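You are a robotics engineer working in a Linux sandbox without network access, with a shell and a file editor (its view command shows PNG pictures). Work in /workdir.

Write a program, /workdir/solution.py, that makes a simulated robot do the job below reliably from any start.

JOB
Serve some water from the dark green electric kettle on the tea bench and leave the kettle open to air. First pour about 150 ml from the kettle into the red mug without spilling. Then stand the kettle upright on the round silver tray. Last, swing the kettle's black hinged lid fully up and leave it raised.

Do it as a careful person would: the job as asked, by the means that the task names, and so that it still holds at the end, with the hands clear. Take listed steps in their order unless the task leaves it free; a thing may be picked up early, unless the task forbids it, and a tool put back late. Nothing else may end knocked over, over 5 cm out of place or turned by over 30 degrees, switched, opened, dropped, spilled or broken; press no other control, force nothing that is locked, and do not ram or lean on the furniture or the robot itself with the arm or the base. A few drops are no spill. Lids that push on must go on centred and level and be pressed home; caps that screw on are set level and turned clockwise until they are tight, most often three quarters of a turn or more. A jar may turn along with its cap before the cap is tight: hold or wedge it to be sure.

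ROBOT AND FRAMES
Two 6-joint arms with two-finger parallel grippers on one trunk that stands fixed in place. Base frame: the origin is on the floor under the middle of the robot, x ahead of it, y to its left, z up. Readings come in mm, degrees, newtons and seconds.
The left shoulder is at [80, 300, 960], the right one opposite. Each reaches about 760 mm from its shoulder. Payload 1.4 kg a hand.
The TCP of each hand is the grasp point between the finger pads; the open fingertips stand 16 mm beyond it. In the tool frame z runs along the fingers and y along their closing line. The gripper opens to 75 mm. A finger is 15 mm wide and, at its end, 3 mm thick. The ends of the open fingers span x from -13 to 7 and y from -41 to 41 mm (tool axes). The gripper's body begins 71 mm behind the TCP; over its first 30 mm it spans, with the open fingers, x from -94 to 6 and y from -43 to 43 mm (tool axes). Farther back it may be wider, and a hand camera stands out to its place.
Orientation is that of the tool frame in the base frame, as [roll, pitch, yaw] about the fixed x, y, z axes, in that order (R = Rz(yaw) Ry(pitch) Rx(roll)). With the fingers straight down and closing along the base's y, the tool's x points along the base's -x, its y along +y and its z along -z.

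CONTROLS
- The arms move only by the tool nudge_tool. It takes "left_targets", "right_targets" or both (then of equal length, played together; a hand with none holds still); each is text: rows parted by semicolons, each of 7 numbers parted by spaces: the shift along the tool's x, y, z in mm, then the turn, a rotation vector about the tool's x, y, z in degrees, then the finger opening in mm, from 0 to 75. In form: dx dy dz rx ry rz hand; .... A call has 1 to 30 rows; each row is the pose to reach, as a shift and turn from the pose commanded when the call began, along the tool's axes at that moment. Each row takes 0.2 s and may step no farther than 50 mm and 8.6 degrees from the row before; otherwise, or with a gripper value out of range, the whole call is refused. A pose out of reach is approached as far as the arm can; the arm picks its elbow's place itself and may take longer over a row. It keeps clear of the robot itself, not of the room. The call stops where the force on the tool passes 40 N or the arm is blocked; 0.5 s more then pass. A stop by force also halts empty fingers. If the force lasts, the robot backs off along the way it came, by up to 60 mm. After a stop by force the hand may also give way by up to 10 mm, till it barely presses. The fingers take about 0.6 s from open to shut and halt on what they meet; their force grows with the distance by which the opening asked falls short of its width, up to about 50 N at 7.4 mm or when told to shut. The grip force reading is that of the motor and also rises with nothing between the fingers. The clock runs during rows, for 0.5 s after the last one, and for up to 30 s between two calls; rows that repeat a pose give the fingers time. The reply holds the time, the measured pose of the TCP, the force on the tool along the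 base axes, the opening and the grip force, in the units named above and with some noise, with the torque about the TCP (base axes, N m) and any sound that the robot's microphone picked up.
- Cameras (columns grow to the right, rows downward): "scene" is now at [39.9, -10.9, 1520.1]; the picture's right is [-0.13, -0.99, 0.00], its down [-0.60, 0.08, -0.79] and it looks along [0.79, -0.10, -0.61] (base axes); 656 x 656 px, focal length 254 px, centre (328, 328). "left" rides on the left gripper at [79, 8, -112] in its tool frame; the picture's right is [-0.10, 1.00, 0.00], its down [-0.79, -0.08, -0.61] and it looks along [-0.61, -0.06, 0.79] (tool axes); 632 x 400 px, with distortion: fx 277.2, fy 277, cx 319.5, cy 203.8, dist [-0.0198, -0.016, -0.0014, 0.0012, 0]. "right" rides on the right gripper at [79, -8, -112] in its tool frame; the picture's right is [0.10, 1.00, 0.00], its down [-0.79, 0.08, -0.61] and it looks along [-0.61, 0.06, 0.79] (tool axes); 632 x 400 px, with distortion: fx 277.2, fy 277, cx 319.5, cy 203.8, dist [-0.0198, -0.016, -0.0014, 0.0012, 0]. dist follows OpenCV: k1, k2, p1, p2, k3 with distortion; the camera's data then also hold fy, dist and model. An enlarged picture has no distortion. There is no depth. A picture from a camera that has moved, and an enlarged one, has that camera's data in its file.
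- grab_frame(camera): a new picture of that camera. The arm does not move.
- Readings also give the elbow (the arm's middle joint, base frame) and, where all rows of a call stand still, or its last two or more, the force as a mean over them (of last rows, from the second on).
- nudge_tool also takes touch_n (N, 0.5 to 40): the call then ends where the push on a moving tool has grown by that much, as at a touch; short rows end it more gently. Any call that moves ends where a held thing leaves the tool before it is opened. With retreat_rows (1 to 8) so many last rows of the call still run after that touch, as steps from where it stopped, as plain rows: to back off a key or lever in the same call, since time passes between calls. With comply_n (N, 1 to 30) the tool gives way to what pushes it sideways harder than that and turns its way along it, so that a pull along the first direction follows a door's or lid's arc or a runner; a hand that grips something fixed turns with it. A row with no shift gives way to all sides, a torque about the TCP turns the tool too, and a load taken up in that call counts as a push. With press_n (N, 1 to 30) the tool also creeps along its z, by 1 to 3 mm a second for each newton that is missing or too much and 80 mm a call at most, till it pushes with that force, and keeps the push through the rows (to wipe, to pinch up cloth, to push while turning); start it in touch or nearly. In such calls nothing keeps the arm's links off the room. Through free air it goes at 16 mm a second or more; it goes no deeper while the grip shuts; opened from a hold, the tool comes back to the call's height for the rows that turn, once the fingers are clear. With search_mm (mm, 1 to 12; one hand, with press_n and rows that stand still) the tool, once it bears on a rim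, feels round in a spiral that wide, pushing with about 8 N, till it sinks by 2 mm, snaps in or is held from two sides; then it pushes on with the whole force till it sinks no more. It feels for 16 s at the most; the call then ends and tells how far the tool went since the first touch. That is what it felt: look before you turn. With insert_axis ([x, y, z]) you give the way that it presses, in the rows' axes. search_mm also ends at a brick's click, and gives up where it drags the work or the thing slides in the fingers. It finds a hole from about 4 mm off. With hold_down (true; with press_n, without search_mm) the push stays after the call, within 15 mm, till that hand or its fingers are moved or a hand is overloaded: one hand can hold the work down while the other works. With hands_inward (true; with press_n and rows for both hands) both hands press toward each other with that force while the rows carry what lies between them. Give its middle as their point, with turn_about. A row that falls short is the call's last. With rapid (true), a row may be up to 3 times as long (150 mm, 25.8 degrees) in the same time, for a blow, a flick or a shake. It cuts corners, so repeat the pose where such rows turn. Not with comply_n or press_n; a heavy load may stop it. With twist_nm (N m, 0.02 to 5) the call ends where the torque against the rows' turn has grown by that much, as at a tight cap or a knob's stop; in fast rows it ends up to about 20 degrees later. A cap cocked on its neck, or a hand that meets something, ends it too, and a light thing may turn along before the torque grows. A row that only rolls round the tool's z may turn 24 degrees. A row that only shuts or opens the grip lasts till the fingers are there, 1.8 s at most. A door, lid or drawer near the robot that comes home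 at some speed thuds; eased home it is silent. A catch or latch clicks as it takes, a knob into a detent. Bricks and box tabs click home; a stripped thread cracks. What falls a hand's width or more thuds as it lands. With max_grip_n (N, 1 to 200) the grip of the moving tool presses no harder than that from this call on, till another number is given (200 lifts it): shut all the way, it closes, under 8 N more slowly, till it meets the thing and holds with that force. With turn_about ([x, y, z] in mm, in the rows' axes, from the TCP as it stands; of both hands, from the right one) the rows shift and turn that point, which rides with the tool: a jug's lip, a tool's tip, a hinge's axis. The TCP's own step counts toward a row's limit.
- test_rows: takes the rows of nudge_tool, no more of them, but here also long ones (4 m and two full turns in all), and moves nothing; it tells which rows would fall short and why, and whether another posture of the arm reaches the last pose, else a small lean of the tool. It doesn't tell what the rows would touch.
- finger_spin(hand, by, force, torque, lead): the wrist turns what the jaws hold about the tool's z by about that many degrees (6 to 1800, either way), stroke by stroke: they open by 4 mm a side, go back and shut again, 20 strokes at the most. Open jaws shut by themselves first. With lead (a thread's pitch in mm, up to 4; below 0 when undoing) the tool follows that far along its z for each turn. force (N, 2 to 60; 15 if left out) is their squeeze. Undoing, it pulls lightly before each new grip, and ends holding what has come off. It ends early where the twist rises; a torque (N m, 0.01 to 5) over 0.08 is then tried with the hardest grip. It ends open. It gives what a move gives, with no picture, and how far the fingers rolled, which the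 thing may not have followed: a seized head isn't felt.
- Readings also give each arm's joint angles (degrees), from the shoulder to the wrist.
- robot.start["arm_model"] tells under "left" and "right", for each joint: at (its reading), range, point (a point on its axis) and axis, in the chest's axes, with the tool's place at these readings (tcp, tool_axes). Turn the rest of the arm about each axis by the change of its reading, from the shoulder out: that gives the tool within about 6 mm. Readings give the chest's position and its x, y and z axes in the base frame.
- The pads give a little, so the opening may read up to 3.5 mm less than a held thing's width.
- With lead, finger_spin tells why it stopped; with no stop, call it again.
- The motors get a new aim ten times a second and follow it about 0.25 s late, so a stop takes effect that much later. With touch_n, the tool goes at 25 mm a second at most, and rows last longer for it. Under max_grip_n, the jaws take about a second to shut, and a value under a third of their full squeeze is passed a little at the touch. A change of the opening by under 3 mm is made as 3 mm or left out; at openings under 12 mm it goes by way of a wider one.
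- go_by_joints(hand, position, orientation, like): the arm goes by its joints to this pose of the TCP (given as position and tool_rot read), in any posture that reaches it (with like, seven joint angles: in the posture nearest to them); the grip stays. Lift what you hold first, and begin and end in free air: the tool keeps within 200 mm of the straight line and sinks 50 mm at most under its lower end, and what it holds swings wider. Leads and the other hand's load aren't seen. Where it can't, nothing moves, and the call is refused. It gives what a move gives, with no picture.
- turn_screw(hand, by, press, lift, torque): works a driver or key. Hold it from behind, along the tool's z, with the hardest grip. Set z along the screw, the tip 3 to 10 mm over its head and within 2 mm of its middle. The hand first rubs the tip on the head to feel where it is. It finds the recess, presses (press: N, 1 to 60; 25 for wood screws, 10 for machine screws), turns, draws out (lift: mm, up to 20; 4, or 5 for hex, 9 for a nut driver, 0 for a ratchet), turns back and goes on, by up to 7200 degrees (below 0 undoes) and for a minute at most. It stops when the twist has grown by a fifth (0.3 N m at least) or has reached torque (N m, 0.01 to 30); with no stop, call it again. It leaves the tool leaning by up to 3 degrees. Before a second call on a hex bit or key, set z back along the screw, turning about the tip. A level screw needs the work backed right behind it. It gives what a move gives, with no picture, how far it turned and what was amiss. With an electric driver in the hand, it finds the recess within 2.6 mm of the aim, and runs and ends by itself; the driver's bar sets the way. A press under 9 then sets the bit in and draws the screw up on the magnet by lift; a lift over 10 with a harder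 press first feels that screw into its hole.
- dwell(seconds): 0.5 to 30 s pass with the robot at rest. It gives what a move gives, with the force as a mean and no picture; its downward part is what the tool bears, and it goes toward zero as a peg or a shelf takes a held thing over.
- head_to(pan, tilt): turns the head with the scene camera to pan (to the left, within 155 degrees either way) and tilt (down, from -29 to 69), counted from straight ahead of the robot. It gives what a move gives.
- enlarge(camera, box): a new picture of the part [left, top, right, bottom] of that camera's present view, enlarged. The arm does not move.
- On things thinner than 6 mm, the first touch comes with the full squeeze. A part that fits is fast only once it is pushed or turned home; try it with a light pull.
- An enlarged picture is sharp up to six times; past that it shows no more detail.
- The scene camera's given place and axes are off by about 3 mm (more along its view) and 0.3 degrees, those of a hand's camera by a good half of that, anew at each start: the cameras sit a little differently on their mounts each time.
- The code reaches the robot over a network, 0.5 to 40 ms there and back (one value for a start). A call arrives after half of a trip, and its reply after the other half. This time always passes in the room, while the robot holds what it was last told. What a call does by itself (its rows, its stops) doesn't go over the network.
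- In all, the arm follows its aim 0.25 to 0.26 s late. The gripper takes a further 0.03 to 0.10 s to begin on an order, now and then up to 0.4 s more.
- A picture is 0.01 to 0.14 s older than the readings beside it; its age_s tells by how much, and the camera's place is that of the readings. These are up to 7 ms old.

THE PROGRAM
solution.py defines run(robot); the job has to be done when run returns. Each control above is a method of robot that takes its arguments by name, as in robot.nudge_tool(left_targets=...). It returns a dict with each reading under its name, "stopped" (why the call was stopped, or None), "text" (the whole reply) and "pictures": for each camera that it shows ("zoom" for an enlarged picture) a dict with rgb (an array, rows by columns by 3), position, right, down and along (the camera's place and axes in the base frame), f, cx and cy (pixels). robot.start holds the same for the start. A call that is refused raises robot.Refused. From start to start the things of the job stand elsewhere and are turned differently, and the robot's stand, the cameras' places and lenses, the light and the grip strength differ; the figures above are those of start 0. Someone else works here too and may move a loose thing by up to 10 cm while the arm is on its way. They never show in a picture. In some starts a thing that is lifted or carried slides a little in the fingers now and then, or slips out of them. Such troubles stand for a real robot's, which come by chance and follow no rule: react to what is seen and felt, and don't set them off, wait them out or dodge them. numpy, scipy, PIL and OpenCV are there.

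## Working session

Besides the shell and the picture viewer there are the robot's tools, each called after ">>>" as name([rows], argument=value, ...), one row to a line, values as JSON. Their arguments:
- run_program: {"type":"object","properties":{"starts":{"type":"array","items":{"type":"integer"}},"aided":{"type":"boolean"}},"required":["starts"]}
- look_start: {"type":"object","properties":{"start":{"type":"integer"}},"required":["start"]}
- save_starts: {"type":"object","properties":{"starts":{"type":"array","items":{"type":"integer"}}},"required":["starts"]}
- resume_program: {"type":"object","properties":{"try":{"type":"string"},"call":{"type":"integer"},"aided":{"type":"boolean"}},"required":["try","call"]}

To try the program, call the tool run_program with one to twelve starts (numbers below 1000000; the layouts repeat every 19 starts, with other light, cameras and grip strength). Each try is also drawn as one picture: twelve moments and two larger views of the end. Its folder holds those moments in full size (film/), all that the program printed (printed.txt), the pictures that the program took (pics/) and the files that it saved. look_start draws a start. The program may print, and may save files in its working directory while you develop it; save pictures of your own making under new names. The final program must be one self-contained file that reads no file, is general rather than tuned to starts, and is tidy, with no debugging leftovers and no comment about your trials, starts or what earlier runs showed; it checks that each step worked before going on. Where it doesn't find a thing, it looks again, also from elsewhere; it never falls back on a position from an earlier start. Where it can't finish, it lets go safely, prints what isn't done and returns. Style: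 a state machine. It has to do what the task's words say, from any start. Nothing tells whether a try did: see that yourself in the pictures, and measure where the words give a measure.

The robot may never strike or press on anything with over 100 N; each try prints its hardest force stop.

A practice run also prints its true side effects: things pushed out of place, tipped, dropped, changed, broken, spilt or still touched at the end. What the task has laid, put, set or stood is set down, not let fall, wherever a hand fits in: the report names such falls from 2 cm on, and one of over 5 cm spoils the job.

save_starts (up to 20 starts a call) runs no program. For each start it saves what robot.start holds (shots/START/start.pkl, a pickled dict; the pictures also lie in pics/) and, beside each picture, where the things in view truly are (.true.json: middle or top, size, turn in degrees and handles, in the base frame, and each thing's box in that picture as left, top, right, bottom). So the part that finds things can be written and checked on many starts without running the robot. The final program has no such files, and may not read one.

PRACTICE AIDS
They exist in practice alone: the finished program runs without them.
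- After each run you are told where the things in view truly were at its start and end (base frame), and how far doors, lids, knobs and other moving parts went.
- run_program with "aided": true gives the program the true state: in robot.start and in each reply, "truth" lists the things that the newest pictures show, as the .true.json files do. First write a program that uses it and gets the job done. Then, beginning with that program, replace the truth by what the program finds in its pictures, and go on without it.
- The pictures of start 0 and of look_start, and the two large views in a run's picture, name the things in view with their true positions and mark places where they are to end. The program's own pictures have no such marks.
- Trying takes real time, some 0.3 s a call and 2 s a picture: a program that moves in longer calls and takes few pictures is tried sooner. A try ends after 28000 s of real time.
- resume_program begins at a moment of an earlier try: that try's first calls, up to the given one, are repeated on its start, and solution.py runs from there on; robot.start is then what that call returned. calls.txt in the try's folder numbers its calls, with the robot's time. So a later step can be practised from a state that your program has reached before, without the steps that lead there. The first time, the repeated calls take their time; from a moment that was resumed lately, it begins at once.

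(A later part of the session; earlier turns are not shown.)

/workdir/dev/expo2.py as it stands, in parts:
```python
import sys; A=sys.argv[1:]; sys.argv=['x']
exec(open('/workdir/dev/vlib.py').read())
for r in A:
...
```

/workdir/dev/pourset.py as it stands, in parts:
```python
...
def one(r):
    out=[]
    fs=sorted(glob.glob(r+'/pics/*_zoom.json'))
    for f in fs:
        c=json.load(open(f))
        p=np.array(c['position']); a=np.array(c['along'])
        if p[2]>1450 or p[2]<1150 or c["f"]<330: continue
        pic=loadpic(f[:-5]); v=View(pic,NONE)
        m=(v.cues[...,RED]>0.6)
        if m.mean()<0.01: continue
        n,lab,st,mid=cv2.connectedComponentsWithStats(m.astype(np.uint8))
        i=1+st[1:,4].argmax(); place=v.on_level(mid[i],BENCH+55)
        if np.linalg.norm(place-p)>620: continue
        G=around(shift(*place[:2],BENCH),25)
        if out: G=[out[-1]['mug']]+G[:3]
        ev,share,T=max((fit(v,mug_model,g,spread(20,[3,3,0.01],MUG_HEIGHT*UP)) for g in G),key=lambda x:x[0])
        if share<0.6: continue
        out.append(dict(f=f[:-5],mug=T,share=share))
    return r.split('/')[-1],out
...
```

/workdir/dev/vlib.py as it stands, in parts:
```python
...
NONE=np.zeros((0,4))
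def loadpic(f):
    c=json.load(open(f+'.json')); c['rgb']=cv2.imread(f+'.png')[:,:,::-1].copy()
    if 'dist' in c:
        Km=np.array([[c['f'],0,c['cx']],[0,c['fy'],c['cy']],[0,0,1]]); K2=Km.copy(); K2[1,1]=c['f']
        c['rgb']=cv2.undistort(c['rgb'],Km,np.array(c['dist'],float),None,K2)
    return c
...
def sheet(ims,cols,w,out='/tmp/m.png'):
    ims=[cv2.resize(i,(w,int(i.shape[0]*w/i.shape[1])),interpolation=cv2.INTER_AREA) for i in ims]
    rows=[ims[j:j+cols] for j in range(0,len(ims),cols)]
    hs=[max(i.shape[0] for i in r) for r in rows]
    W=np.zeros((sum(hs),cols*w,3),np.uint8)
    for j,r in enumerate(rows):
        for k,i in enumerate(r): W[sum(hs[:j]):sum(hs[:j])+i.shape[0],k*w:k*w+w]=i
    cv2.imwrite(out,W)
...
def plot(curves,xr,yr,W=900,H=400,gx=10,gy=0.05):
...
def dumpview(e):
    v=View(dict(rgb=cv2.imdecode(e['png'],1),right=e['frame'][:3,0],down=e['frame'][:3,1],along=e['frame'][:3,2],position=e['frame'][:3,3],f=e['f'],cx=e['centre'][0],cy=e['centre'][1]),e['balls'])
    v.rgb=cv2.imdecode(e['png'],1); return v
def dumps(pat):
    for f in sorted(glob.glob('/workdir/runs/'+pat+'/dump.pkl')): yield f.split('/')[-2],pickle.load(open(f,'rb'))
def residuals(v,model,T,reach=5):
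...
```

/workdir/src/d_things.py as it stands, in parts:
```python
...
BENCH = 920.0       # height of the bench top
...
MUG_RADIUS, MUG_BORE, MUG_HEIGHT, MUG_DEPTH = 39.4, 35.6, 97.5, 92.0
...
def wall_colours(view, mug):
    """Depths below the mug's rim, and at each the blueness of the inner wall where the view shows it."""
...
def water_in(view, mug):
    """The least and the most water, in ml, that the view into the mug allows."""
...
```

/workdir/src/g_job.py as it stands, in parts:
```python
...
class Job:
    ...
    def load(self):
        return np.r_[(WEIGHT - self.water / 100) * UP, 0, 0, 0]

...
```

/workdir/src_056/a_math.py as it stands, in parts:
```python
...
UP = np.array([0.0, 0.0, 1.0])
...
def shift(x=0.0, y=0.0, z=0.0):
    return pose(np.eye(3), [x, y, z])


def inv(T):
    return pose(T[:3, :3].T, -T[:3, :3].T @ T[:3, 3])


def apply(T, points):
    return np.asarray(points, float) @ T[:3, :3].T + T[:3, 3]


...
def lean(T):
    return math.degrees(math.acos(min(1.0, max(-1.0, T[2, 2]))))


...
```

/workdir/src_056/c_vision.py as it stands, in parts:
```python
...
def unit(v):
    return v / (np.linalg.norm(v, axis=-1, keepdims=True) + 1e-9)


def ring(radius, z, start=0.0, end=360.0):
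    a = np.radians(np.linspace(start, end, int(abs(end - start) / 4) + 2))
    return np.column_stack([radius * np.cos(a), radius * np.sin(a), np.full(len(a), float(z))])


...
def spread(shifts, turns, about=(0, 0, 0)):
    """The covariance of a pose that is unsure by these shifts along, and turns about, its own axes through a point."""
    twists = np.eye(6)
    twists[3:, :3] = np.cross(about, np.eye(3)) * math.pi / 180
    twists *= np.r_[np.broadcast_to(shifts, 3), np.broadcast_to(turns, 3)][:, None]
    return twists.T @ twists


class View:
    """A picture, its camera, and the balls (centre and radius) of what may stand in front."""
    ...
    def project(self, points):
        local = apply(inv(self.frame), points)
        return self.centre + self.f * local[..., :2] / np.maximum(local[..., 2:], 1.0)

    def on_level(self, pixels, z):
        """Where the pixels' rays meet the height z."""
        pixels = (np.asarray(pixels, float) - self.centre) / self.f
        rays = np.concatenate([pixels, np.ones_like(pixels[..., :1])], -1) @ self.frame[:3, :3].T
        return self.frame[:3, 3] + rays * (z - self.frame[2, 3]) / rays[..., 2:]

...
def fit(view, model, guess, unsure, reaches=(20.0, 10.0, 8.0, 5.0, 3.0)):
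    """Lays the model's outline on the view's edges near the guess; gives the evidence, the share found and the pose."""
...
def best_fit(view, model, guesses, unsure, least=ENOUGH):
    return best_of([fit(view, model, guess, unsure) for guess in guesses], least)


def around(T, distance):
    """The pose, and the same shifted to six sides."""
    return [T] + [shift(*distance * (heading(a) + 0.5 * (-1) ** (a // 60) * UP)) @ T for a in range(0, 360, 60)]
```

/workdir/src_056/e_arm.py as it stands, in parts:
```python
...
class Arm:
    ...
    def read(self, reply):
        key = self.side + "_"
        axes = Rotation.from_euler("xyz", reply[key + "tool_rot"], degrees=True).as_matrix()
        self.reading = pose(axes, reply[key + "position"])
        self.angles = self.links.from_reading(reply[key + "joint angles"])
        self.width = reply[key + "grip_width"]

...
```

View /tmp/m.png

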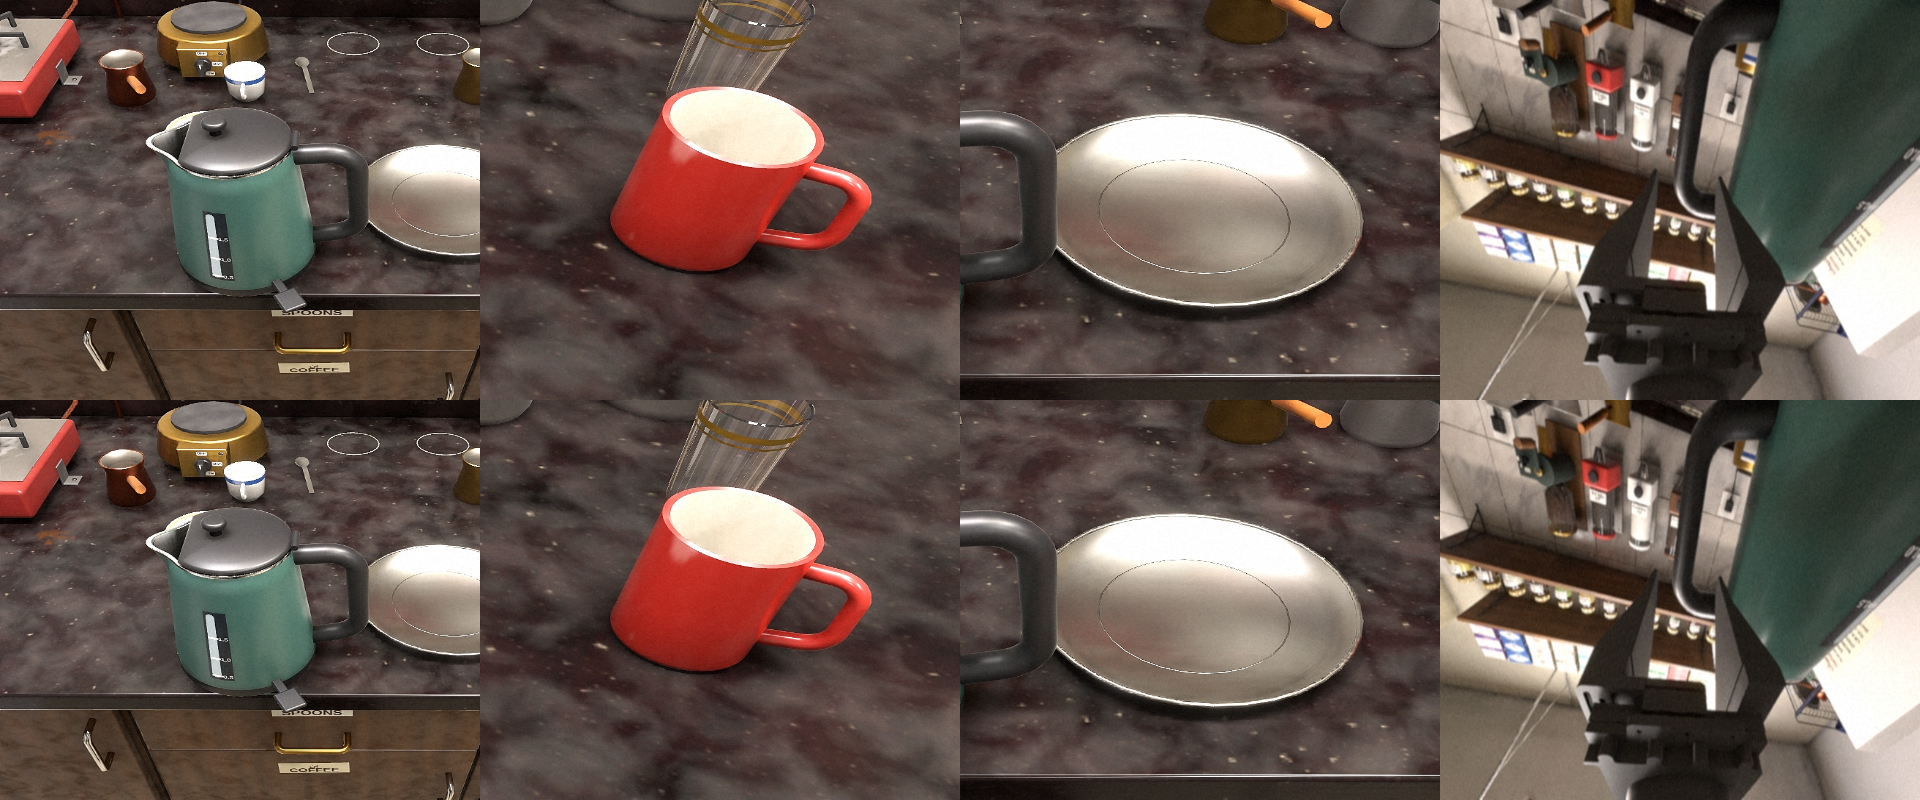

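>>> run_program(starts=[271,276,261,278], aided=true)

```text
start 271: the program ran to its end; ended at 215 s after 142 calls; force stops 0; side effects: kettle tipped; kettle is still touched; picture: runs/058_start271/film.png
truly, at the start (base frame, mm): kettle middle [457.0, 227.0, 1018.0], turned -163.0 degrees; mug middle [526.0, -318.0, 969.0], turned 71.0 degrees; serving tray top [494.0, -93.0, 922.0], turned 14.0 degrees; kettle lid middle [484.0, 234.0, 1119.0], turned to -0.0 degrees (shut 0.0, open 82.0); kettle switch middle [406.0, 312.0, 942.0], turned to -0.0 degrees (shut 0.0, open 14.0); saucer middle [670.0, 230.0, 928.0], turned -115.0 degrees; tokens drawer middle [528.0, -380.0, 764.0], slid to 0.0 (shut 0.0, open 336.0); spoons drawer middle [528.0, 71.0, 764.0], slid to 0.0 (shut 0.0, open 336.0); tea glass middle [660.0, -430.0, 966.0], turned 150.0 degrees; serving tray middle [494.0, -93.0, 930.0], turned 14.0 degrees
truly, at the end (base frame, mm): kettle middle [365.0, -405.0, 1122.0], turned -151.0 degrees; mug middle [526.0, -318.0, 969.0], turned 71.0 degrees; serving tray top [494.0, -93.0, 922.0], turned 14.0 degrees; kettle lid middle [454.0, -373.0, 1166.0], turned to -0.0 degrees (shut 0.0, open 82.0); kettle switch middle [259.0, -341.0, 1100.0], turned to -0.0 degrees (shut 0.0, open 14.0); tea glass middle [660.0, -430.0, 966.0], turned 150.0 degrees
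truly, parts that move: kettle lid turns from 0 (shut) to 82 (open) degrees: -0 at the start, -0 to -0 on the way, -0 at the end; kettle switch turns from 0 (shut) to 14 (open) degrees: -0 at the start, -0 to -0 on the way, -0 at the end; tokens drawer slides from 0 (shut) to 336 (open) mm: 0 at the start, 0 to 0 on the way, 0 at the end; spoons drawer slides from 0 (shut) to 336 (open) mm: 0 at the start, 0 to 0 on the way, 0 at the end

start 276: the program ran to its end; ended at 219 s after 147 calls; force stops 0; side effects: kettle tipped; kettle is still touched; picture: runs/058_start276/film.png
truly, at the start (base frame, mm): kettle middle [502.0, 139.0, 1018.0], turned -174.0 degrees; mug middle [530.0, -331.0, 969.0], turned 140.0 degrees; serving tray top [600.0, -110.0, 922.0], turned 0.0 degrees; kettle lid middle [530.0, 141.0, 1119.0], turned to -0.0 degrees (shut 0.0, open 82.0); kettle switch middle [469.0, 233.0, 942.0], turned to -0.0 degrees (shut 0.0, open 14.0); tokens drawer middle [578.0, -380.0, 764.0], slid to 0.0 (shut 0.0, open 336.0); serving tray middle [600.0, -110.0, 930.0], turned 0.0 degrees; spoons drawer middle [578.0, 71.0, 764.0], slid to 0.0 (shut 0.0, open 336.0); saucer middle [720.0, 230.0, 928.0], turned -115.0 degrees; tea glass middle [710.0, -430.0, 966.0], turned 150.0 degrees
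truly, at the end (base frame, mm): kettle middle [386.0, -406.0, 1119.0], turned -157.0 degrees; mug middle [530.0, -331.0, 969.0], turned 140.0 degrees; serving tray top [600.0, -110.0, 922.0], turned 0.0 degrees; kettle lid middle [479.0, -382.0, 1162.0], turned to -0.0 degrees (shut 0.0, open 82.0); kettle switch middle [287.0, -334.0, 1097.0], turned to -0.0 degrees (shut 0.0, open 14.0); tea glass middle [710.0, -430.0, 966.0], turned 150.0 degrees
truly, parts that move: kettle lid turns from 0 (shut) to 82 (open) degrees: -0 at the start, -0 to -0 on the way, -0 at the end; kettle switch turns from 0 (shut) to 14 (open) degrees: -0 at the start, -0 to -0 on the way, -0 at the end; tokens drawer slides from 0 (shut) to 336 (open) mm: 0 at the start, 0 to 0 on the way, 0 at the end; spoons drawer slides from 0 (shut) to 336 (open) mm: 0 at the start, 0 to 0 on the way, 0 at the end

start 261: the program ran to its end; ended at 188 s after 127 calls; force stops 0; side effects: kettle tipped; kettle is still touched; picture: runs/058_start261/film.png
truly, at the start (base frame, mm): kettle middle [432.0, 187.0, 1018.0], turned -95.0 degrees; mug middle [411.0, -333.0, 969.0], turned -108.0 degrees; serving tray top [422.0, -88.0, 922.0], turned 5.0 degrees; kettle lid middle [435.0, 215.0, 1119.0], turned to -0.0 degrees (shut 0.0, open 82.0); kettle switch middle [334.0, 171.0, 942.0], turned to -0.0 degrees (shut 0.0, open 14.0); saucer middle [620.0, 280.0, 928.0], turned -115.0 degrees; tokens drawer middle [478.0, -330.0, 764.0], slid to 0.0 (shut 0.0, open 336.0); tea glass middle [610.0, -380.0, 966.0], turned 150.0 degrees; spoons drawer middle [478.0, 121.0, 764.0], slid to 0.0 (shut 0.0, open 336.0); gas knob middle [637.0, 610.0, 962.0], turned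 to 0.0 degrees (shut 0.0, open 160.0); serving tray middle [422.0, -88.0, 930.0], turned 5.0 degrees; coffee pot middle [693.0, 388.0, 972.0], turned -65.0 degrees
truly, at the end (base frame, mm): kettle middle [258.0, -396.0, 1124.0], turned -153.0 degrees; mug middle [411.0, -333.0, 969.0], turned -108.0 degrees; serving tray top [422.0, -88.0, 922.0], turned 5.0 degrees; kettle lid middle [347.0, -361.0, 1168.0], turned to -0.0 degrees (shut 0.0, open 82.0); kettle switch middle [152.0, -335.0, 1098.0], turned to -0.0 degrees (shut 0.0, open 14.0)
truly, parts that move: kettle lid turns from 0 (shut) to 82 (open) degrees: -0 at the start, -0 to -0 on the way, -0 at the end; kettle switch turns from 0 (shut) to 14 (open) degrees: -0 at the start, -0 to -0 on the way, -0 at the end; tokens drawer slides from 0 (shut) to 336 (open) mm: 0 at the start, 0 to 0 on the way, 0 at the end; spoons drawer slides from 0 (shut) to 336 (open) mm: 0 at the start, 0 to 0 on the way, 0 at the end; gas knob turns from 0 (shut) to 160 (open) degrees: 0 at the start, 0 to 0 on the way, 0 at the end; coffee plate dial turns from 0 (shut) to 160 (open) degrees: 0 at the start, 0 to 0 on the way, 0 at the end; coffee plunger slides from 0 (shut) to 12 (open) mm: -0 at the start, -0 to -0 on the way, -0 at the end

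start 278: the program ran to its end; ended at 212 s after 141 calls; force stops 0; side effects: kettle tipped; kettle is still touched; picture: runs/058_start278/film.png
truly, at the start (base frame, mm): kettle middle [568.0, 186.0, 1018.0], turned 176.0 degrees; mug middle [605.0, -427.0, 969.0], turned -124.0 degrees; serving tray top [610.0, -148.0, 922.0], turned 178.0 degrees; kettle lid middle [596.0, 184.0, 1119.0], turned to -0.0 degrees (shut 0.0, open 82.0); kettle switch middle [550.0, 284.0, 942.0], turned to -0.0 degrees (shut 0.0, open 14.0); serving tray middle [610.0, -148.0, 930.0], turned 178.0 degrees; tokens drawer middle [628.0, -430.0, 764.0], slid to 0.0 (shut 0.0, open 336.0); spoons drawer middle [628.0, 21.0, 764.0], slid to 0.0 (shut 0.0, open 336.0)
truly, at the end (base frame, mm): kettle middle [447.0, -470.0, 1108.0], turned -165.0 degrees; mug middle [605.0, -427.0, 969.0], turned -124.0 degrees; serving tray top [610.0, -148.0, 922.0], turned 178.0 degrees; kettle lid middle [543.0, -460.0, 1148.0], turned to -0.0 degrees (shut 0.0, open 82.0); kettle switch middle [358.0, -383.0, 1089.0], turned to -0.0 degrees (shut 0.0, open 14.0); tea glass middle [760.0, -480.0, 966.0], turned 150.0 degrees
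truly, parts that move: kettle lid turns from 0 (shut) to 82 (open) degrees: -0 at the start, -0 to -0 on the way, -0 at the end; kettle switch turns from 0 (shut) to 14 (open) degrees: -0 at the start, -0 to -0 on the way, -0 at the end; tokens drawer slides from 0 (shut) to 336 (open) mm: 0 at the start, 0 to 0 on the way, 0 at the end; spoons drawer slides from 0 (shut) to 336 (open) mm: 0 at the start, 0 to 0 on the way, 0 at the end; gas knob turns from 0 (shut) to 160 (open) degrees: 0 at the start, 0 to 0 on the way, 0 at the end; coffee plate dial turns from 0 (shut) to 160 (open) degrees: 0 at the start, 0 to 0 on the way, 0 at the end
```

```bash
cd /workdir && for s in 271 276 261 278; do echo == $s; grep WATER runs/058_start$s/log.txt | sed 's/.*tilt //; s/lean.*//' | tr '\n' ' '; echo; done; grep "fit line_up" runs/058_start278/log.txt | cut -c1-170; cat > dev/tight.py <<'EOF'
"""Profiles of the tight pictures of the mug's mouth."""
import sys; A=sys.argv[1:]; sys.argv=['x']
exec(open('/workdir/dev/vlib.py').read())
ims=[]
for r in [r for a in A for r in sorted(glob.glob('/workdir/runs/'+a+'*'))]:
    cur=[];st=[];top=[];mug=None;last=None
    fs=sorted(glob.glob(r+'/pics/*_zoom.json'))
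    C=[json.load(open(f)) for f in fs]
    for k,f in enumerate(fs):
        if not(C[k]['position'][2]<1450 and C[k]['f']>1000): continue
        if C[k-1]['f']<1000:
            v=View(loadpic(fs[k-1][:-5]),NONE); w=View(loadpic(f[:-5]),NONE)
            mouth=w.on_level(w.size/2,BENCH+MUG_HEIGHT)
            G=[mug] if mug is not None else around(shift(*mouth[:2],BENCH),25)
            mug=best_fit(v,mug_model,G,spread(20,[4,4,0.01],MUG_HEIGHT*UP),0.3)
        p=loadpic(f[:-5]); v=View(p,NONE); dep,b=wall_colours(v,mug); cur.append((dep,b))
        st.append(max(b[i+1:i+4].mean()-b[max(0,i-4):i-1].mean() for i in range(12,len(b)-2)))
        top.append(int(np.percentile(p['rgb'][...,0],97))); last=p['rgb']; W=water_in(v,mug)
        if len(cur)==1: first=last
    if last is None: continue
    print(r[-12:],'steps',np.round(np.array(st)*100).astype(int),'p97',min(top),max(top),'last',np.round(W))
    im=np.hstack([plot(cur,(0,90),(-0.35,0.1),W=500,H=300)]+[cv2.resize(x[:,118:514,::-1],(300,300)) for x in (first,last)])
    cv2.putText(im,r[-12:],(40,20),0,.6,(0,0,0),2); ims.append(im)
sheet(ims,2,1000 if len(ims)<11 else 800)
EOF
python3 dev/tight.py 058
```

```text
== 271
52.0 [ 0.  19.5]  60.0 [ 0.  19.5]  62.0 [ 0.  19.5]  64.0 [ 0.  19.5]  66.0 [ 0.  19.5]  68.0 [ 0.  19.5]  70.0 [ 0.  19.5]  72.0 [ 0.  19.5]  74.0 [ 0.  19.5]  76.0 [ 0.  19.5]  78.0 [ 0.  19.5]  80.0 [ 0.  19.5]  82.0 [ 0.  19.5]  84.0 [ 0.  19.5]  86.0 [ 0.  19.5]  88.0 [37. 37.]  90.0 [70.6 70.6]  92.0 [103.1 103.1]  93.7 [139.4 139.4]  94.1 [149.1 149.1]  94.1 [152.5 152.5]  94.1 [154.2 154.2]  
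== 276
52.0 [ 0.  19.5]  52.0 [ 0.  19.5]  60.0 [ 0.  19.5]  60.0 [ 0.  19.5]  62.0 [ 0.  19.5]  64.0 [ 0.  19.5]  66.0 [ 0.  19.5]  68.0 [ 0.  35.1]  70.0 [ 0.  35.1]  72.0 [ 0.  35.1]  74.0 [ 0.  35.1]  76.0 [ 0.  19.5]  78.0 [ 0.  35.1]  80.0 [ 0.  35.1]  82.0 [ 0.  35.1]  84.0 [ 0.  35.1]  86.0 [ 0.  35.1]  88.0 [41.5 41.5]  90.0 [91.5 91.5]  92.0 [123.3 123.3]  93.0 [137.1 137.1]  93.4 [143.8 143.8]  93.4 [145.1 145.1]  93.4 [143.8 143.8]  
== 261
52.0 [ 0.  19.5]  52.0 [ 0.  19.5]  52.0 [ 0.  19.5]  60.0 [ 0.  19.5]  62.0 [ 0.  19.5]  64.0 [ 0.  19.5]  66.0 [ 0.  19.5]  68.0 [ 0.  19.5]  70.0 [ 0.  19.5]  72.0 [ 0.  19.5]  74.0 [ 0.  19.5]  76.0 [ 0.  19.5]  78.0 [ 0.  19.5]  80.0 [ 0.  19.5]  82.0 [ 0.  19.5]  84.0 [ 0.  19.5]  86.0 [ 0.  19.5]  88.0 [19.6 19.6]  90.0 [56.9 56.9]  92.0 [95.7 95.7]  93.9 [122.3 122.3]  94.9 [137.3 137.3]  95.4 [146.5 146.5]  95.4 [145.9 145.9]  95.4 [146.7 146.7]  
== 278
52.0 [ 0.  74.1]  52.0 [ 0.  70.2]  52.0 [ 0.  70.2]  60.0 [ 0.  66.3]  62.0 [ 0.  70.2]  64.0 [ 0.  70.2]  66.0 [ 0.  62.4]  68.0 [ 0.  70.2]  70.0 [52. 52.]  72.0 [ 0.  66.3]  74.0 [51.4 51.4]  76.0 [ 0.  70.2]  78.0 [ 0.  81.9]  80.0 [ 0.  66.3]  82.0 [ 0.  81.9]  84.0 [ 0.  85.8]  86.0 [ 0.  81.9]  88.0 [100.8 100.8]  89.8 [134.7 134.7]  90.3 [145.3 145.3]  90.3 [145.6 145.6]  90.3 [145.2 145.2]  
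  11  17.6   fit line_up kettle 82/100 ev92  [604.9 190.7 918.4] moved 2/4.0 vs true [ 4.8 -3.2 -4.3] [-3.8  1.1  0.8]
  16  22.7   fit line_up kettle 83/100 ev89  [604.1 192.2 923. ] moved 4/1.8 vs true [4.9 3.7 1. ] [-0.6  0.9  1.5]
  35  57.3   fit line_up kettle 70/100 ev46  [496.9 101.9 923.8] moved 24/8.1 vs true [-35.1   2.2  -5.8] [ 0.2  4.3 -6.6]
  38  61.2   fit line_up kettle 71/100 ev54  [527.3 101.7 918.3] moved 7/3.2 vs true [ 3.3  9.  -2.9] [ 0.6  0.6 -2.8]
058_start261 steps [ 1  1  1  1  1  1  1  1  2  1  1  1  1  1  1  2  2  9 15 15 14 15 15 14 15] p97 205 242 last [147. 147.]
058_start271 steps [ 1  1  1  1  1  1  1  1  1  1  1  1  2  1  1 13 13 14 14 14 14 14] p97 252 255 last [154. 154.]
058_start276 steps [ 1  1  1  1  1  1  1  1  1  1  3  1  1  1  1  2  1 12 13 13 13 14 14 14] p97 247 255 last [144. 144.]
058_start278 steps [ 1  1  1  1  1  1  1  1  1  1  8  1  1  1  1  2  2 14 14 15 15 15] p97 218 251 last [145. 145.]
```

View /tmp/m.png

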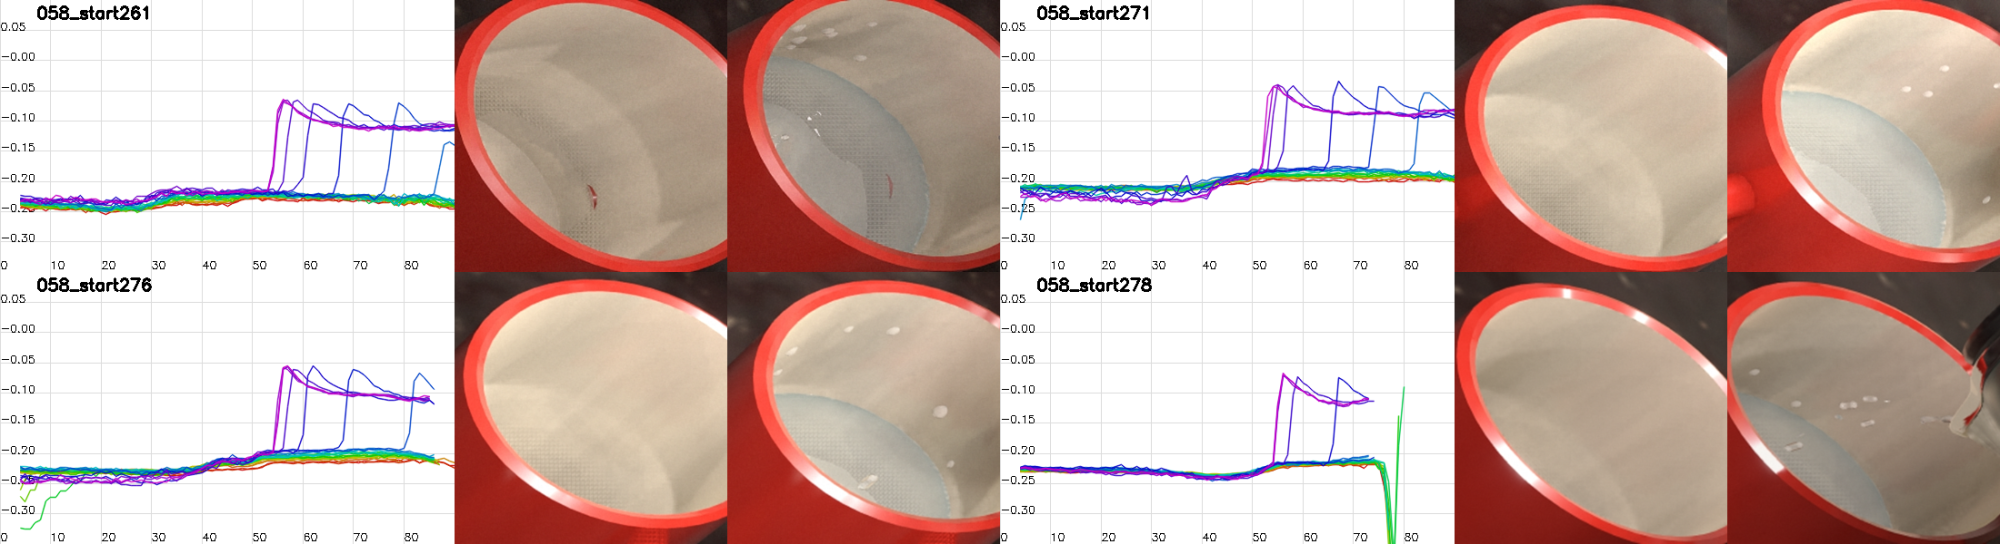

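```bash
cd /workdir && cat > dev/tight2.py <<'EOF'
import sys; A=sys.argv[1:]; sys.argv=['x']
exec(open('/workdir/dev/vlib.py').read())
ims=[]
for r in A:
    D=[d for d in pickle.load(open('/workdir/runs/%s/dump.pkl'%r,'rb')) if d['who']=='mug_in'][1:]
    fs=sorted(glob.glob('/workdir/runs/'+r+'/pics/*_zoom.json')); C=[json.load(open(f)) for f in fs]
    T=[k for k in range(len(fs)) if C[k]['position'][2]<1450 and C[k]['f']>1000 and C[k-1]['f']<1000]
    for n,(d,k) in enumerate(zip(D,T)):
        p=loadpic(fs[k][:-5]); v=View(p,NONE); w=View(loadpic(fs[k-1][:-5]),NONE)
        v.frame=d['frame']@inv(w.frame)@v.frame
        ev,sh,M=fit(v,mug_model,d['T'],spread(3,0.5,MUG_HEIGHT*UP),(5.,3.))
        top=MUG_HEIGHT*UP
        dd=apply(inv(v.frame),apply(M,top))-apply(inv(v.frame),apply(d['T'],top))
        print(r[-3:],n,'share %.2f'%sh,'shift cam',dd,np.round(water_in(v,d['T'])),np.round(water_in(v,M)))
        if n in (8,10,len(D)-1):
            im=p['rgb'][:,:,::-1].copy()
            for X,col in ((d['T'],(0,255,255)),(M,(255,0,0))):
                for u,vv in v.project(apply(X,np.vstack([ring(MUG_BORE,MUG_HEIGHT),ring(MUG_RADIUS,MUG_HEIGHT)]))): cv2.circle(im,(int(u+.5),int(vv+.5)),1,col,-1)
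            ims.append(im)
sheet(ims,3,632)
EOF
python3 dev/tight2.py 058_start278 058_start276
```

```text
278 0 share 0.96 shift cam [-0.9 -0.1  1.4] [ 0. 70.] [ 0. 74.]
278 1 share 0.94 shift cam [-0.8  0.   1.6] [ 0. 70.] [ 0. 70.]
278 2 share 0.96 shift cam [-1.  -0.   1.5] [ 0. 70.] [ 0. 70.]
278 3 share 0.96 shift cam [-0.9 -0.1  1.4] [ 0. 66.] [ 0. 70.]
278 4 share 0.95 shift cam [-1.  -0.   1.6] [ 0. 70.] [ 0. 70.]
278 5 share 0.95 shift cam [-1.1 -0.1  1.6] [ 0. 70.] [ 0. 70.]
278 6 share 0.91 shift cam [-1.5 -0.3  2. ] [ 0. 62.] [ 0. 66.]
278 7 share 0.91 shift cam [-0.6  0.   1. ] [ 0. 66.] [ 0. 70.]
278 8 share 0.90 shift cam [-0.3  0.3  1. ] [52. 52.] [ 0. 62.]
278 9 share 0.89 shift cam [-1.8 -0.3  2.5] [ 0. 66.] [ 0. 66.]
278 10 share 0.94 shift cam [-2.1 -0.4  2.8] [51. 51.] [52. 52.]
278 11 share 0.93 shift cam [-1.7 -0.5  2.2] [ 0. 70.] [ 0. 66.]
278 12 share 0.97 shift cam [-1.2 -0.2  1.8] [ 0. 82.] [ 0. 94.]
278 13 share 0.89 shift cam [-0.8 -0.1  1.2] [ 0. 66.] [ 0. 66.]
278 14 share 0.94 shift cam [-1.6 -0.4  2.1] [ 0. 82.] [ 0. 90.]
278 15 share 0.91 shift cam [0.  0.1 0.6] [ 0. 86.] [ 0. 90.]
278 16 share 0.95 shift cam [-1.  -0.1  1.6] [ 0. 82.] [ 0. 90.]
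278 17 share 0.90 shift cam [-0.8 -0.1  1.3] [101. 101.] [105. 105.]
278 18 share 0.91 shift cam [-1.1 -0.2  1.5] [135. 135.] [137. 137.]
278 19 share 0.90 shift cam [-0.7 -0.   1.2] [145. 145.] [149. 149.]
276 0 share 0.91 shift cam [-1.1  0.5  1.4] [ 0. 20.] [ 0. 20.]
276 1 share 0.92 shift cam [-1.6  0.5  2.2] [ 0. 20.] [ 0. 20.]
276 2 share 0.92 shift cam [-1.6  0.7  1.9] [ 0. 20.] [ 0. 20.]
276 3 share 0.94 shift cam [-1.8  0.3  2. ] [ 0. 20.] [ 0. 20.]
276 4 share 0.92 shift cam [-1.9  0.6  2.4] [ 0. 20.] [ 0. 20.]
276 5 share 0.92 shift cam [-2.   0.6  2.5] [ 0. 20.] [ 0. 20.]
276 6 share 0.92 shift cam [-1.3  0.5  2. ] [ 0. 20.] [ 0. 20.]
276 7 share 0.98 shift cam [-1.2  0.5  1.7] [ 0. 35.] [ 0. 43.]
276 8 share 1.00 shift cam [-1.3  0.4  1.6] [ 0. 35.] [ 0. 43.]
276 9 share 0.97 shift cam [-1.3  0.4  1.9] [ 0. 39.] [ 0. 43.]
276 10 share 0.99 shift cam [-1.3  0.5  1.9] [ 0. 35.] [ 0. 43.]
276 11 share 0.90 shift cam [-2.2  0.5  2.7] [ 0. 20.] [ 0. 20.]
276 12 share 0.99 shift cam [-1.6  0.4  2.3] [ 0. 39.] [ 0. 43.]
276 13 share 0.99 shift cam [-1.5  0.5  2. ] [ 0. 39.] [ 0. 47.]
276 14 share 0.97 shift cam [-1.5  0.5  2.2] [ 0. 35.] [ 0. 43.]
276 15 share 0.96 shift cam [-1.3  0.5  1.9] [ 0. 35.] [ 0. 43.]
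276 16 share 0.96 shift cam [-1.3  0.5  1.7] [ 0. 35.] [ 0. 43.]
276 17 share 0.99 shift cam [-1.8  0.6  2.4] [42. 42.] [47. 47.]
276 18 share 0.96 shift cam [-1.   0.5  1.6] [91. 91.] [96. 96.]
276 19 share 0.99 shift cam [-1.   0.5  1.5] [123. 123.] [128. 128.]
276 20 share 0.98 shift cam [-1.1  0.5  1.6] [137. 137.] [141. 141.]
276 21 share 0.99 shift cam [-1.2  0.5  1.8] [144. 144.] [147. 147.]
```

View /tmp/m.png

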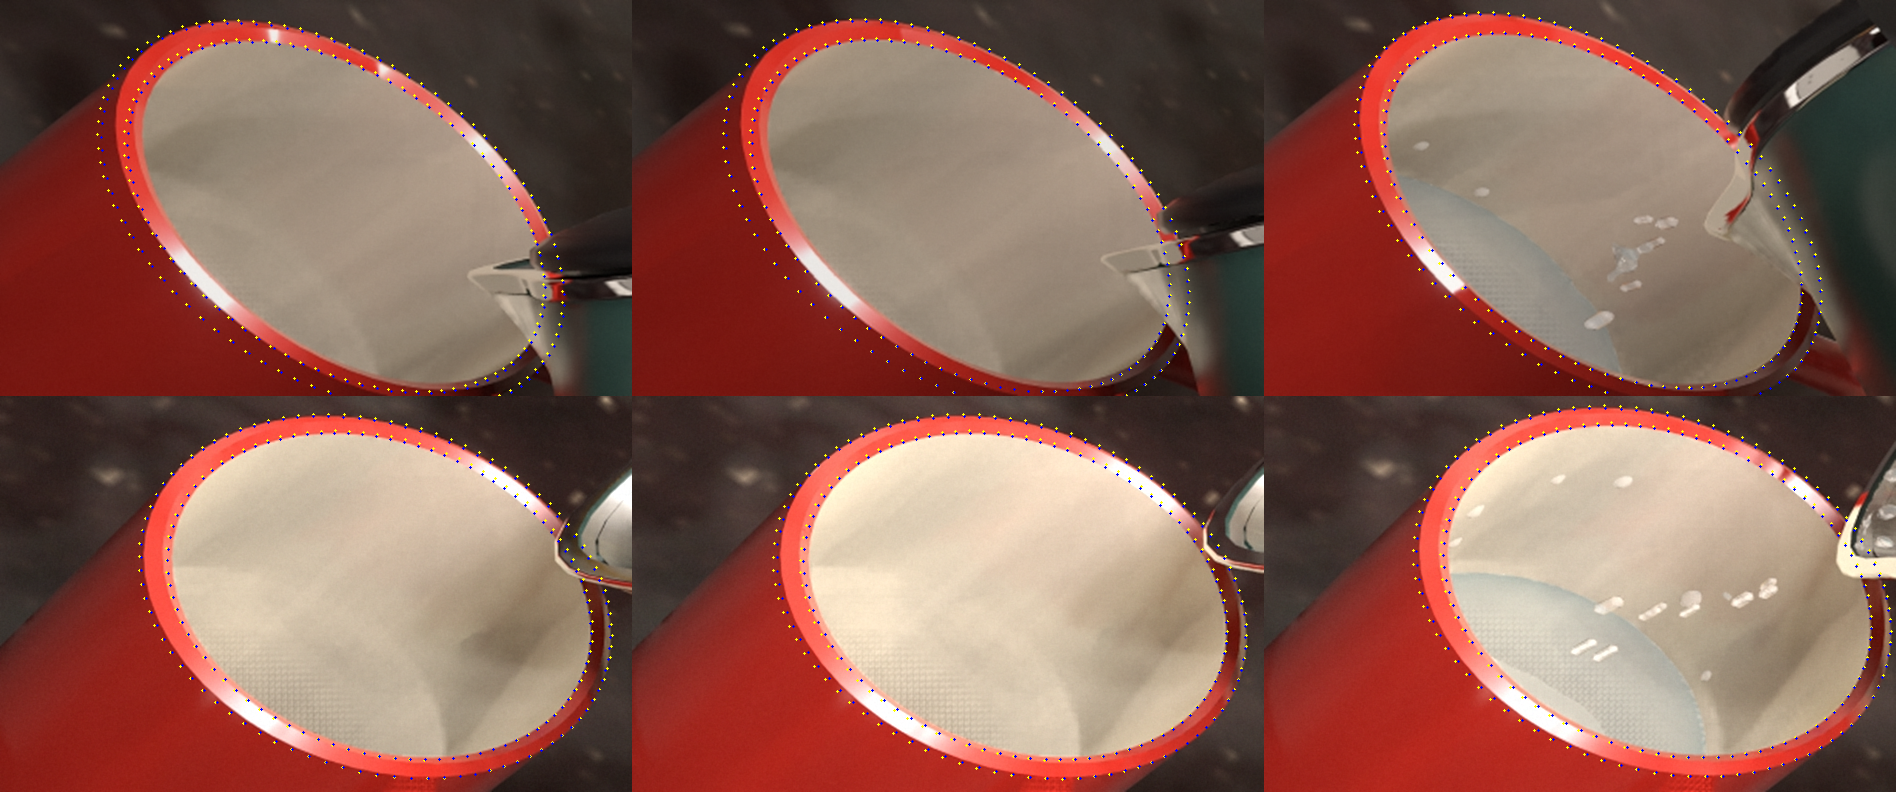

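```bash
cd /workdir && cat > dev/mugwander.py <<'EOF'
exec(open('/workdir/dev/vlib.py').read())
SET={}
for f in sorted(glob.glob('/workdir/runs/0[45]*/dump.pkl')):
    D=[d for d in pickle.load(open(f,'rb')) if d['who']=='mug_in']
    if len(D)<8: continue
    D=[d for d in D[1:] if np.linalg.norm(d['frame'][:3,3]-D[-1]['frame'][:3,3])<2]
    if len(D)<8: continue
    SET[f.split('/')[-2]]=D
    top=np.array([apply(d['T'],MUG_HEIGHT*UP) for d in D]); eye=D[0]['frame'][:3,3]
    dist=np.linalg.norm(top-eye,axis=1); sl=np.array([math.degrees(math.asin(unit(eye-t)@d['T'][:3,2])) for t,d in zip(top,D)])
    print(f.split('/')[-2],len(D),'dist %.0f'%np.median(dist),'dev %+.0f %+.0f'%(dist.min()-np.median(dist),dist.max()-np.median(dist)),'slope %.0f'%np.median(sl),'dev %+.1f %+.1f'%(sl.min()-np.median(sl),sl.max()-np.median(sl)),'lean first %.1f med %.1f'%(lean(D[0]['T']),np.median([lean(d['T']) for d in D])),'share',min(d['found'] for d in D))
pickle.dump(SET,open('/workdir/dev/mugset.pkl','wb'))
EOF
python3 dev/mugwander.py; grep "mug_in\|WATER" runs/058_start278/log.txt | cut -c1-150 | head -50
```

```text
041_start100 20 dist 518 dev -0 +1 slope 51 dev -0.2 +0.1 lean first 1.0 med 1.0 share 172
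041_start104 10 dist 461 dev -0 +0 slope 56 dev -0.1 +0.0 lean first 2.1 med 2.1 share 174
041_start107 19 dist 533 dev -0 +1 slope 45 dev -0.1 +0.1 lean first 1.8 med 1.8 share 172
041_start96 14 dist 472 dev -0 +0 slope 50 dev -0.1 +0.1 lean first 1.1 med 1.1 share 177
041_start97 22 dist 466 dev -0 +1 slope 46 dev -0.1 +0.1 lean first 2.6 med 2.6 share 186
041_start98 25 dist 519 dev -1 +1 slope 50 dev -0.1 +0.1 lean first 1.4 med 1.4 share 174
042_start114 28 dist 498 dev -1 +1 slope 47 dev -0.1 +0.1 lean first 2.1 med 2.0 share 73
042_start118 21 dist 464 dev -0 +1 slope 52 dev -0.2 +0.1 lean first 4.0 med 3.9 share 87
042_start120 10 dist 472 dev -1 +0 slope 54 dev -0.2 +0.1 lean first 0.1 med 0.2 share 91
042_start121 18 dist 487 dev -1 +0 slope 50 dev -0.1 +0.1 lean first 2.8 med 2.8 share 89
042_start122 10 dist 458 dev -0 +0 slope 54 dev -0.0 +0.1 lean first 0.7 med 0.7 share 91
042_start124 31 dist 511 dev -1 +1 slope 48 dev -0.1 +0.1 lean first 0.7 med 0.7 share 82
043_start114 42 dist 496 dev -1 +1 slope 47 dev -0.1 +0.1 lean first 2.3 med 2.3 share 77
044_start125 9 dist 496 dev -1 +0 slope 47 dev -0.1 +0.1 lean first 0.9 med 0.9 share 86
044_start128 23 dist 457 dev -1 +2 slope 54 dev -0.1 +0.2 lean first 2.0 med 2.0 share 92
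044_start129 13 dist 477 dev -0 +0 slope 55 dev -0.1 +0.1 lean first 4.2 med 4.2 share 88
044_start130 15 dist 471 dev -0 +1 slope 52 dev -0.1 +0.1 lean first 1.4 med 1.3 share 87
044_start133 16 dist 474 dev -4 +0 slope 47 dev -0.1 +2.4 lean first 1.9 med 1.9 share 82
046_start117 21 dist 512 dev -1 +1 slope 50 dev -0.1 +0.2 lean first 0.9 med 0.9 share 89
046_start128 21 dist 462 dev -1 +1 slope 55 dev -0.1 +0.1 lean first 2.7 med 2.7 share 91
046_start131 20 dist 462 dev -1 +1 slope 54 dev -0.2 +0.2 lean first 2.0 med 2.1 share 88
046_start132 9 dist 489 dev -0 +0 slope 49 dev -0.1 +0.1 lean first 1.1 med 1.1 share 84
047_start128 21 dist 459 dev -1 +1 slope 54 dev -0.1 +0.2 lean first 2.7 med 2.7 share 92
049_start134 14 dist 481 dev -0 +0 slope 49 dev -0.1 +0.1 lean first 0.9 med 0.9 share 89
049_start140 8 dist 475 dev -0 +0 slope 50 dev -0.1 +0.0 lean first 2.8 med 2.8 share 93
049_start142 22 dist 460 dev -1 +1 slope 55 dev -0.1 +0.1 lean first 1.0 med 0.9 share 90
053_start212 11 dist 508 dev -0 +0 slope 50 dev -0.1 +0.0 lean first 1.5 med 1.5 share 90
054_start212 10 dist 504 dev -1 +1 slope 50 dev -0.0 +0.1 lean first 1.6 med 1.6 share 90
054_start221 12 dist 526 dev -2 +2 slope 46 dev -1.2 +1.1 lean first 4.0 med 3.2 share 80
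054_start230 14 dist 484 dev -0 +0 slope 47 dev -0.0 +0.1 lean first 2.3 med 2.3 share 90
054_start231 21 dist 534 dev -1 +1 slope 51 dev -0.1 +0.2 lean first 1.5 med 1.4 share 87
054_start235 20 dist 482 dev -0 +1 slope 50 dev -0.1 +0.1 lean first 1.0 med 1.0 share 84
054_start250 14 dist 529 dev -1 +1 slope 50 dev -0.2 +0.2 lean first 1.4 med 1.4 share 84
058_start261 22 dist 457 dev -0 +0 slope 54 dev -0.1 +0.1 lean first 2.3 med 2.3 share 92
058_start271 15 dist 474 dev -5 +1 slope 51 dev -0.2 +2.5 lean first 1.3 med 1.2 share 85
058_start276 13 dist 468 dev -5 +0 slope 48 dev -0.1 +2.4 lean first 1.4 med 1.4 share 80
058_start278 17 dist 535 dev -1 +3 slope 47 dev -2.2 +0.2 lean first 3.7 med 3.6 share 80
  60  98.4   fit mug_in mug 93/100 ev108  [ 625.9 -421.5  940.2] moved 20/3.4 vs true [ 10.  -10.7  20.2]
  63 102.1   fit mug_in mug 90/100 ev98  [ 613.2 -403.7  922.1] moved 3/3.6 vs true [-2.7  7.2  2.1]
  64 102.1   WATER tilt 52.0 [ 0.  74.1] lean 52.6 spout [-25.8  36.9 167.4] err [-1.   0.4 -0.3]
  66 105.0   fit mug_in mug 88/100 ev97  [ 613.2 -403.5  922.3] moved 0/0.2 vs true [-2.7  7.3  2.3]
  67 105.0   WATER tilt 52.0 [ 0.  70.2] lean 52.0 spout [-37.1   9.9 172.6] err [-8.   1.7  3.3]
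  69 107.7   fit mug_in mug 90/100 ev99  [ 613.2 -403.3  922.6] moved 0/0.1 vs true [-2.7  7.6  2.6]
  70 107.7   WATER tilt 52.0 [ 0.  70.2] lean 52.3 spout [-35.4  -1.6 171.6] err [-9.   1.9  2.2]
  72 111.5   fit mug_in mug 90/100 ev101  [ 613.3 -403.4  922.4] moved 0/0.0 vs true [-2.6  7.4  2.4]
  73 111.5   WATER tilt 60.0 [ 0.  66.3] lean 60.0 spout [-25.1  -7.  149.7] err [-10.6  -1.6   4.2]
  76 117.2   fit mug_in mug 88/100 ev101  [ 613.4 -403.5  922.2] moved 0/0.1 vs true [-2.5  7.4  2.2]
  77 117.2   WATER tilt 62.0 [ 0.  70.2] lean 61.8 spout [-21.   -3.3 145.5] err [-10.   -3.    7.8]
  80 123.0   fit mug_in mug 89/100 ev100  [ 613.6 -403.4  922.1] moved 0/0.1 vs true [-2.3  7.4  2.1]
  81 123.0   WATER tilt 64.0 [ 0.  70.2] lean 63.3 spout [-19.9   0.9 139.8] err [-9.1 -2.5 11.1]
  84 128.7   fit mug_in mug 86/100 ev89  [ 614.  -403.7  921.8] moved 1/0.1 vs true [-1.9  7.1  1.8]
  85 128.7   WATER tilt 66.0 [ 0.  62.4] lean 65.2 spout [-21.5   2.2 129.9] err [-9.9 -1.5 10.6]
  88 134.2   fit mug_in mug 82/100 ev88  [ 614.2 -403.7  921.7] moved 0/0.0 vs true [-1.8  7.2  1.7]
  89 134.2   WATER tilt 68.0 [ 0.  70.2] lean 67.2 spout [-20.3   0.9 121.2] err [-9.9 -0.7  8.4]
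  92 139.8   fit mug_in mug 80/100 ev85  [ 614.2 -403.7  921.8] moved 0/0.1 vs true [-1.7  7.1  1.8]
  93 139.8   WATER tilt 70.0 [52. 52.] lean 69.6 spout [-21.3   1.5 116.2] err [-9.4 -0.8  8.1]
  96 145.6   fit mug_in mug 85/100 ev88  [ 614.3 -403.5  921.9] moved 0/0.1 vs true [-1.6  7.4  1.9]
  97 145.6   WATER tilt 72.0 [ 0.  66.3] lean 71.8 spout [-21.1   0.5 116.5] err [-9.2 -0.7  5.2]
 100 151.7   fit mug_in mug 88/100 ev93  [ 614.2 -403.   922.5] moved 1/0.1 vs true [-1.7  7.8  2.5]
 101 151.7   WATER tilt 74.0 [51.4 51.4] lean 74.0 spout [-19.9  -0.3 118.6] err [-8.9 -0.3  6.3]
 104 157.2   fit mug_in mug 83/100 ev88  [ 614.1 -403.   922.2] moved 0/0.1 vs true [-1.8  7.9  2.2]
 105 157.2   WATER tilt 76.0 [ 0.  70.2] lean 75.2 spout [-17.7  -0.8 124.5] err [-8.3 -0.8 11.5]
 108 162.7   fit mug_in mug 82/100 ev91  [ 614.3 -403.   920.6] moved 2/2.0 vs true [-1.6  7.8  0.6]
 109 162.7   WATER tilt 78.0 [ 0.  81.9] lean 77.3 spout [-21.7  -0.1 118.1] err [-9.5 -1.5 10.9]
 112 168.5   fit mug_in mug 83/100 ev87  [ 614.3 -403.3  921.6] moved 1/1.9 vs true [-1.6  7.5  1.6]
 113 168.5   WATER tilt 80.0 [ 0.  66.3] lean 80.0 spout [-20.7   0.3 114.2] err [-9.8 -2.   5. ]
 116 174.1   fit mug_in mug 82/100 ev90  [ 614.1 -402.8  920.7] moved 1/1.9 vs true [-1.8  8.   0.7]
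 117 174.1   WATER tilt 82.0 [ 0.  81.9] lean 82.2 spout [-16.8   0.8 119.5] err [-9.7 -1.6  7.8]
 120 179.7   fit mug_in mug 86/100 ev95  [ 614.6 -403.2  920. ] moved 1/0.1 vs true [-1.3  7.7 -0. ]
 121 179.7   WATER tilt 84.0 [ 0.  85.8] lean 83.4 spout [-10.4  -0.2 123.4] err [-7.9 -1.7 10.8]
 124 185.1   fit mug_in mug 88/100 ev95  [ 614.3 -402.6  920.9] moved 1/0.2 vs true [-1.6  8.2  0.9]
 125 185.1   WATER tilt 86.0 [ 0.  81.9] lean 85.6 spout [-13.5  -0.4 119.9] err [-8.5 -0.7 10.7]
 128 190.5   fit mug_in mug 87/100 ev96  [ 614.5 -403.   919.8] moved 1/0.2 vs true [-1.4  7.9 -0.2]
 129 190.5   WATER tilt 88.0 [100.8 100.8] lean 88.0 spout [-16.9  -0.  117.2] err [-9.2 -0.  11.9]
 132 196.3   fit mug_in mug 90/100 ev98  [ 614.3 -402.4  920.8] moved 1/0.0 vs true [-1.6  8.4  0.8]
 133 196.3   WATER tilt 89.8 [134.7 134.7] lean 89.9 spout [-15.9   0.3 118.4] err [-8.7 -0.3  9.2]
 136 200.9   fit mug_in mug 87/100 ev96  [ 614.5 -402.7  920.5] moved 0/0.1 vs true [-1.4  8.2  0.5]
 137 200.9   WATER tilt 90.3 [145.3 145.3] lean 90.2 spout [-14.2  -0.2 118.1] err [-9.2 -0.2 10.2]
 138 200.9   WATER tilt 90.3 [145.6 145.6] lean 90.2 spout [-14.2  -0.2 118.1] err [-9.2 -0.2 10.2]
 139 200.9   WATER tilt 90.3 [145.2 145.2] lean 90.2 spout [-14.2  -0.2 118.1] err [-9.2 -0.2 10.2]
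```

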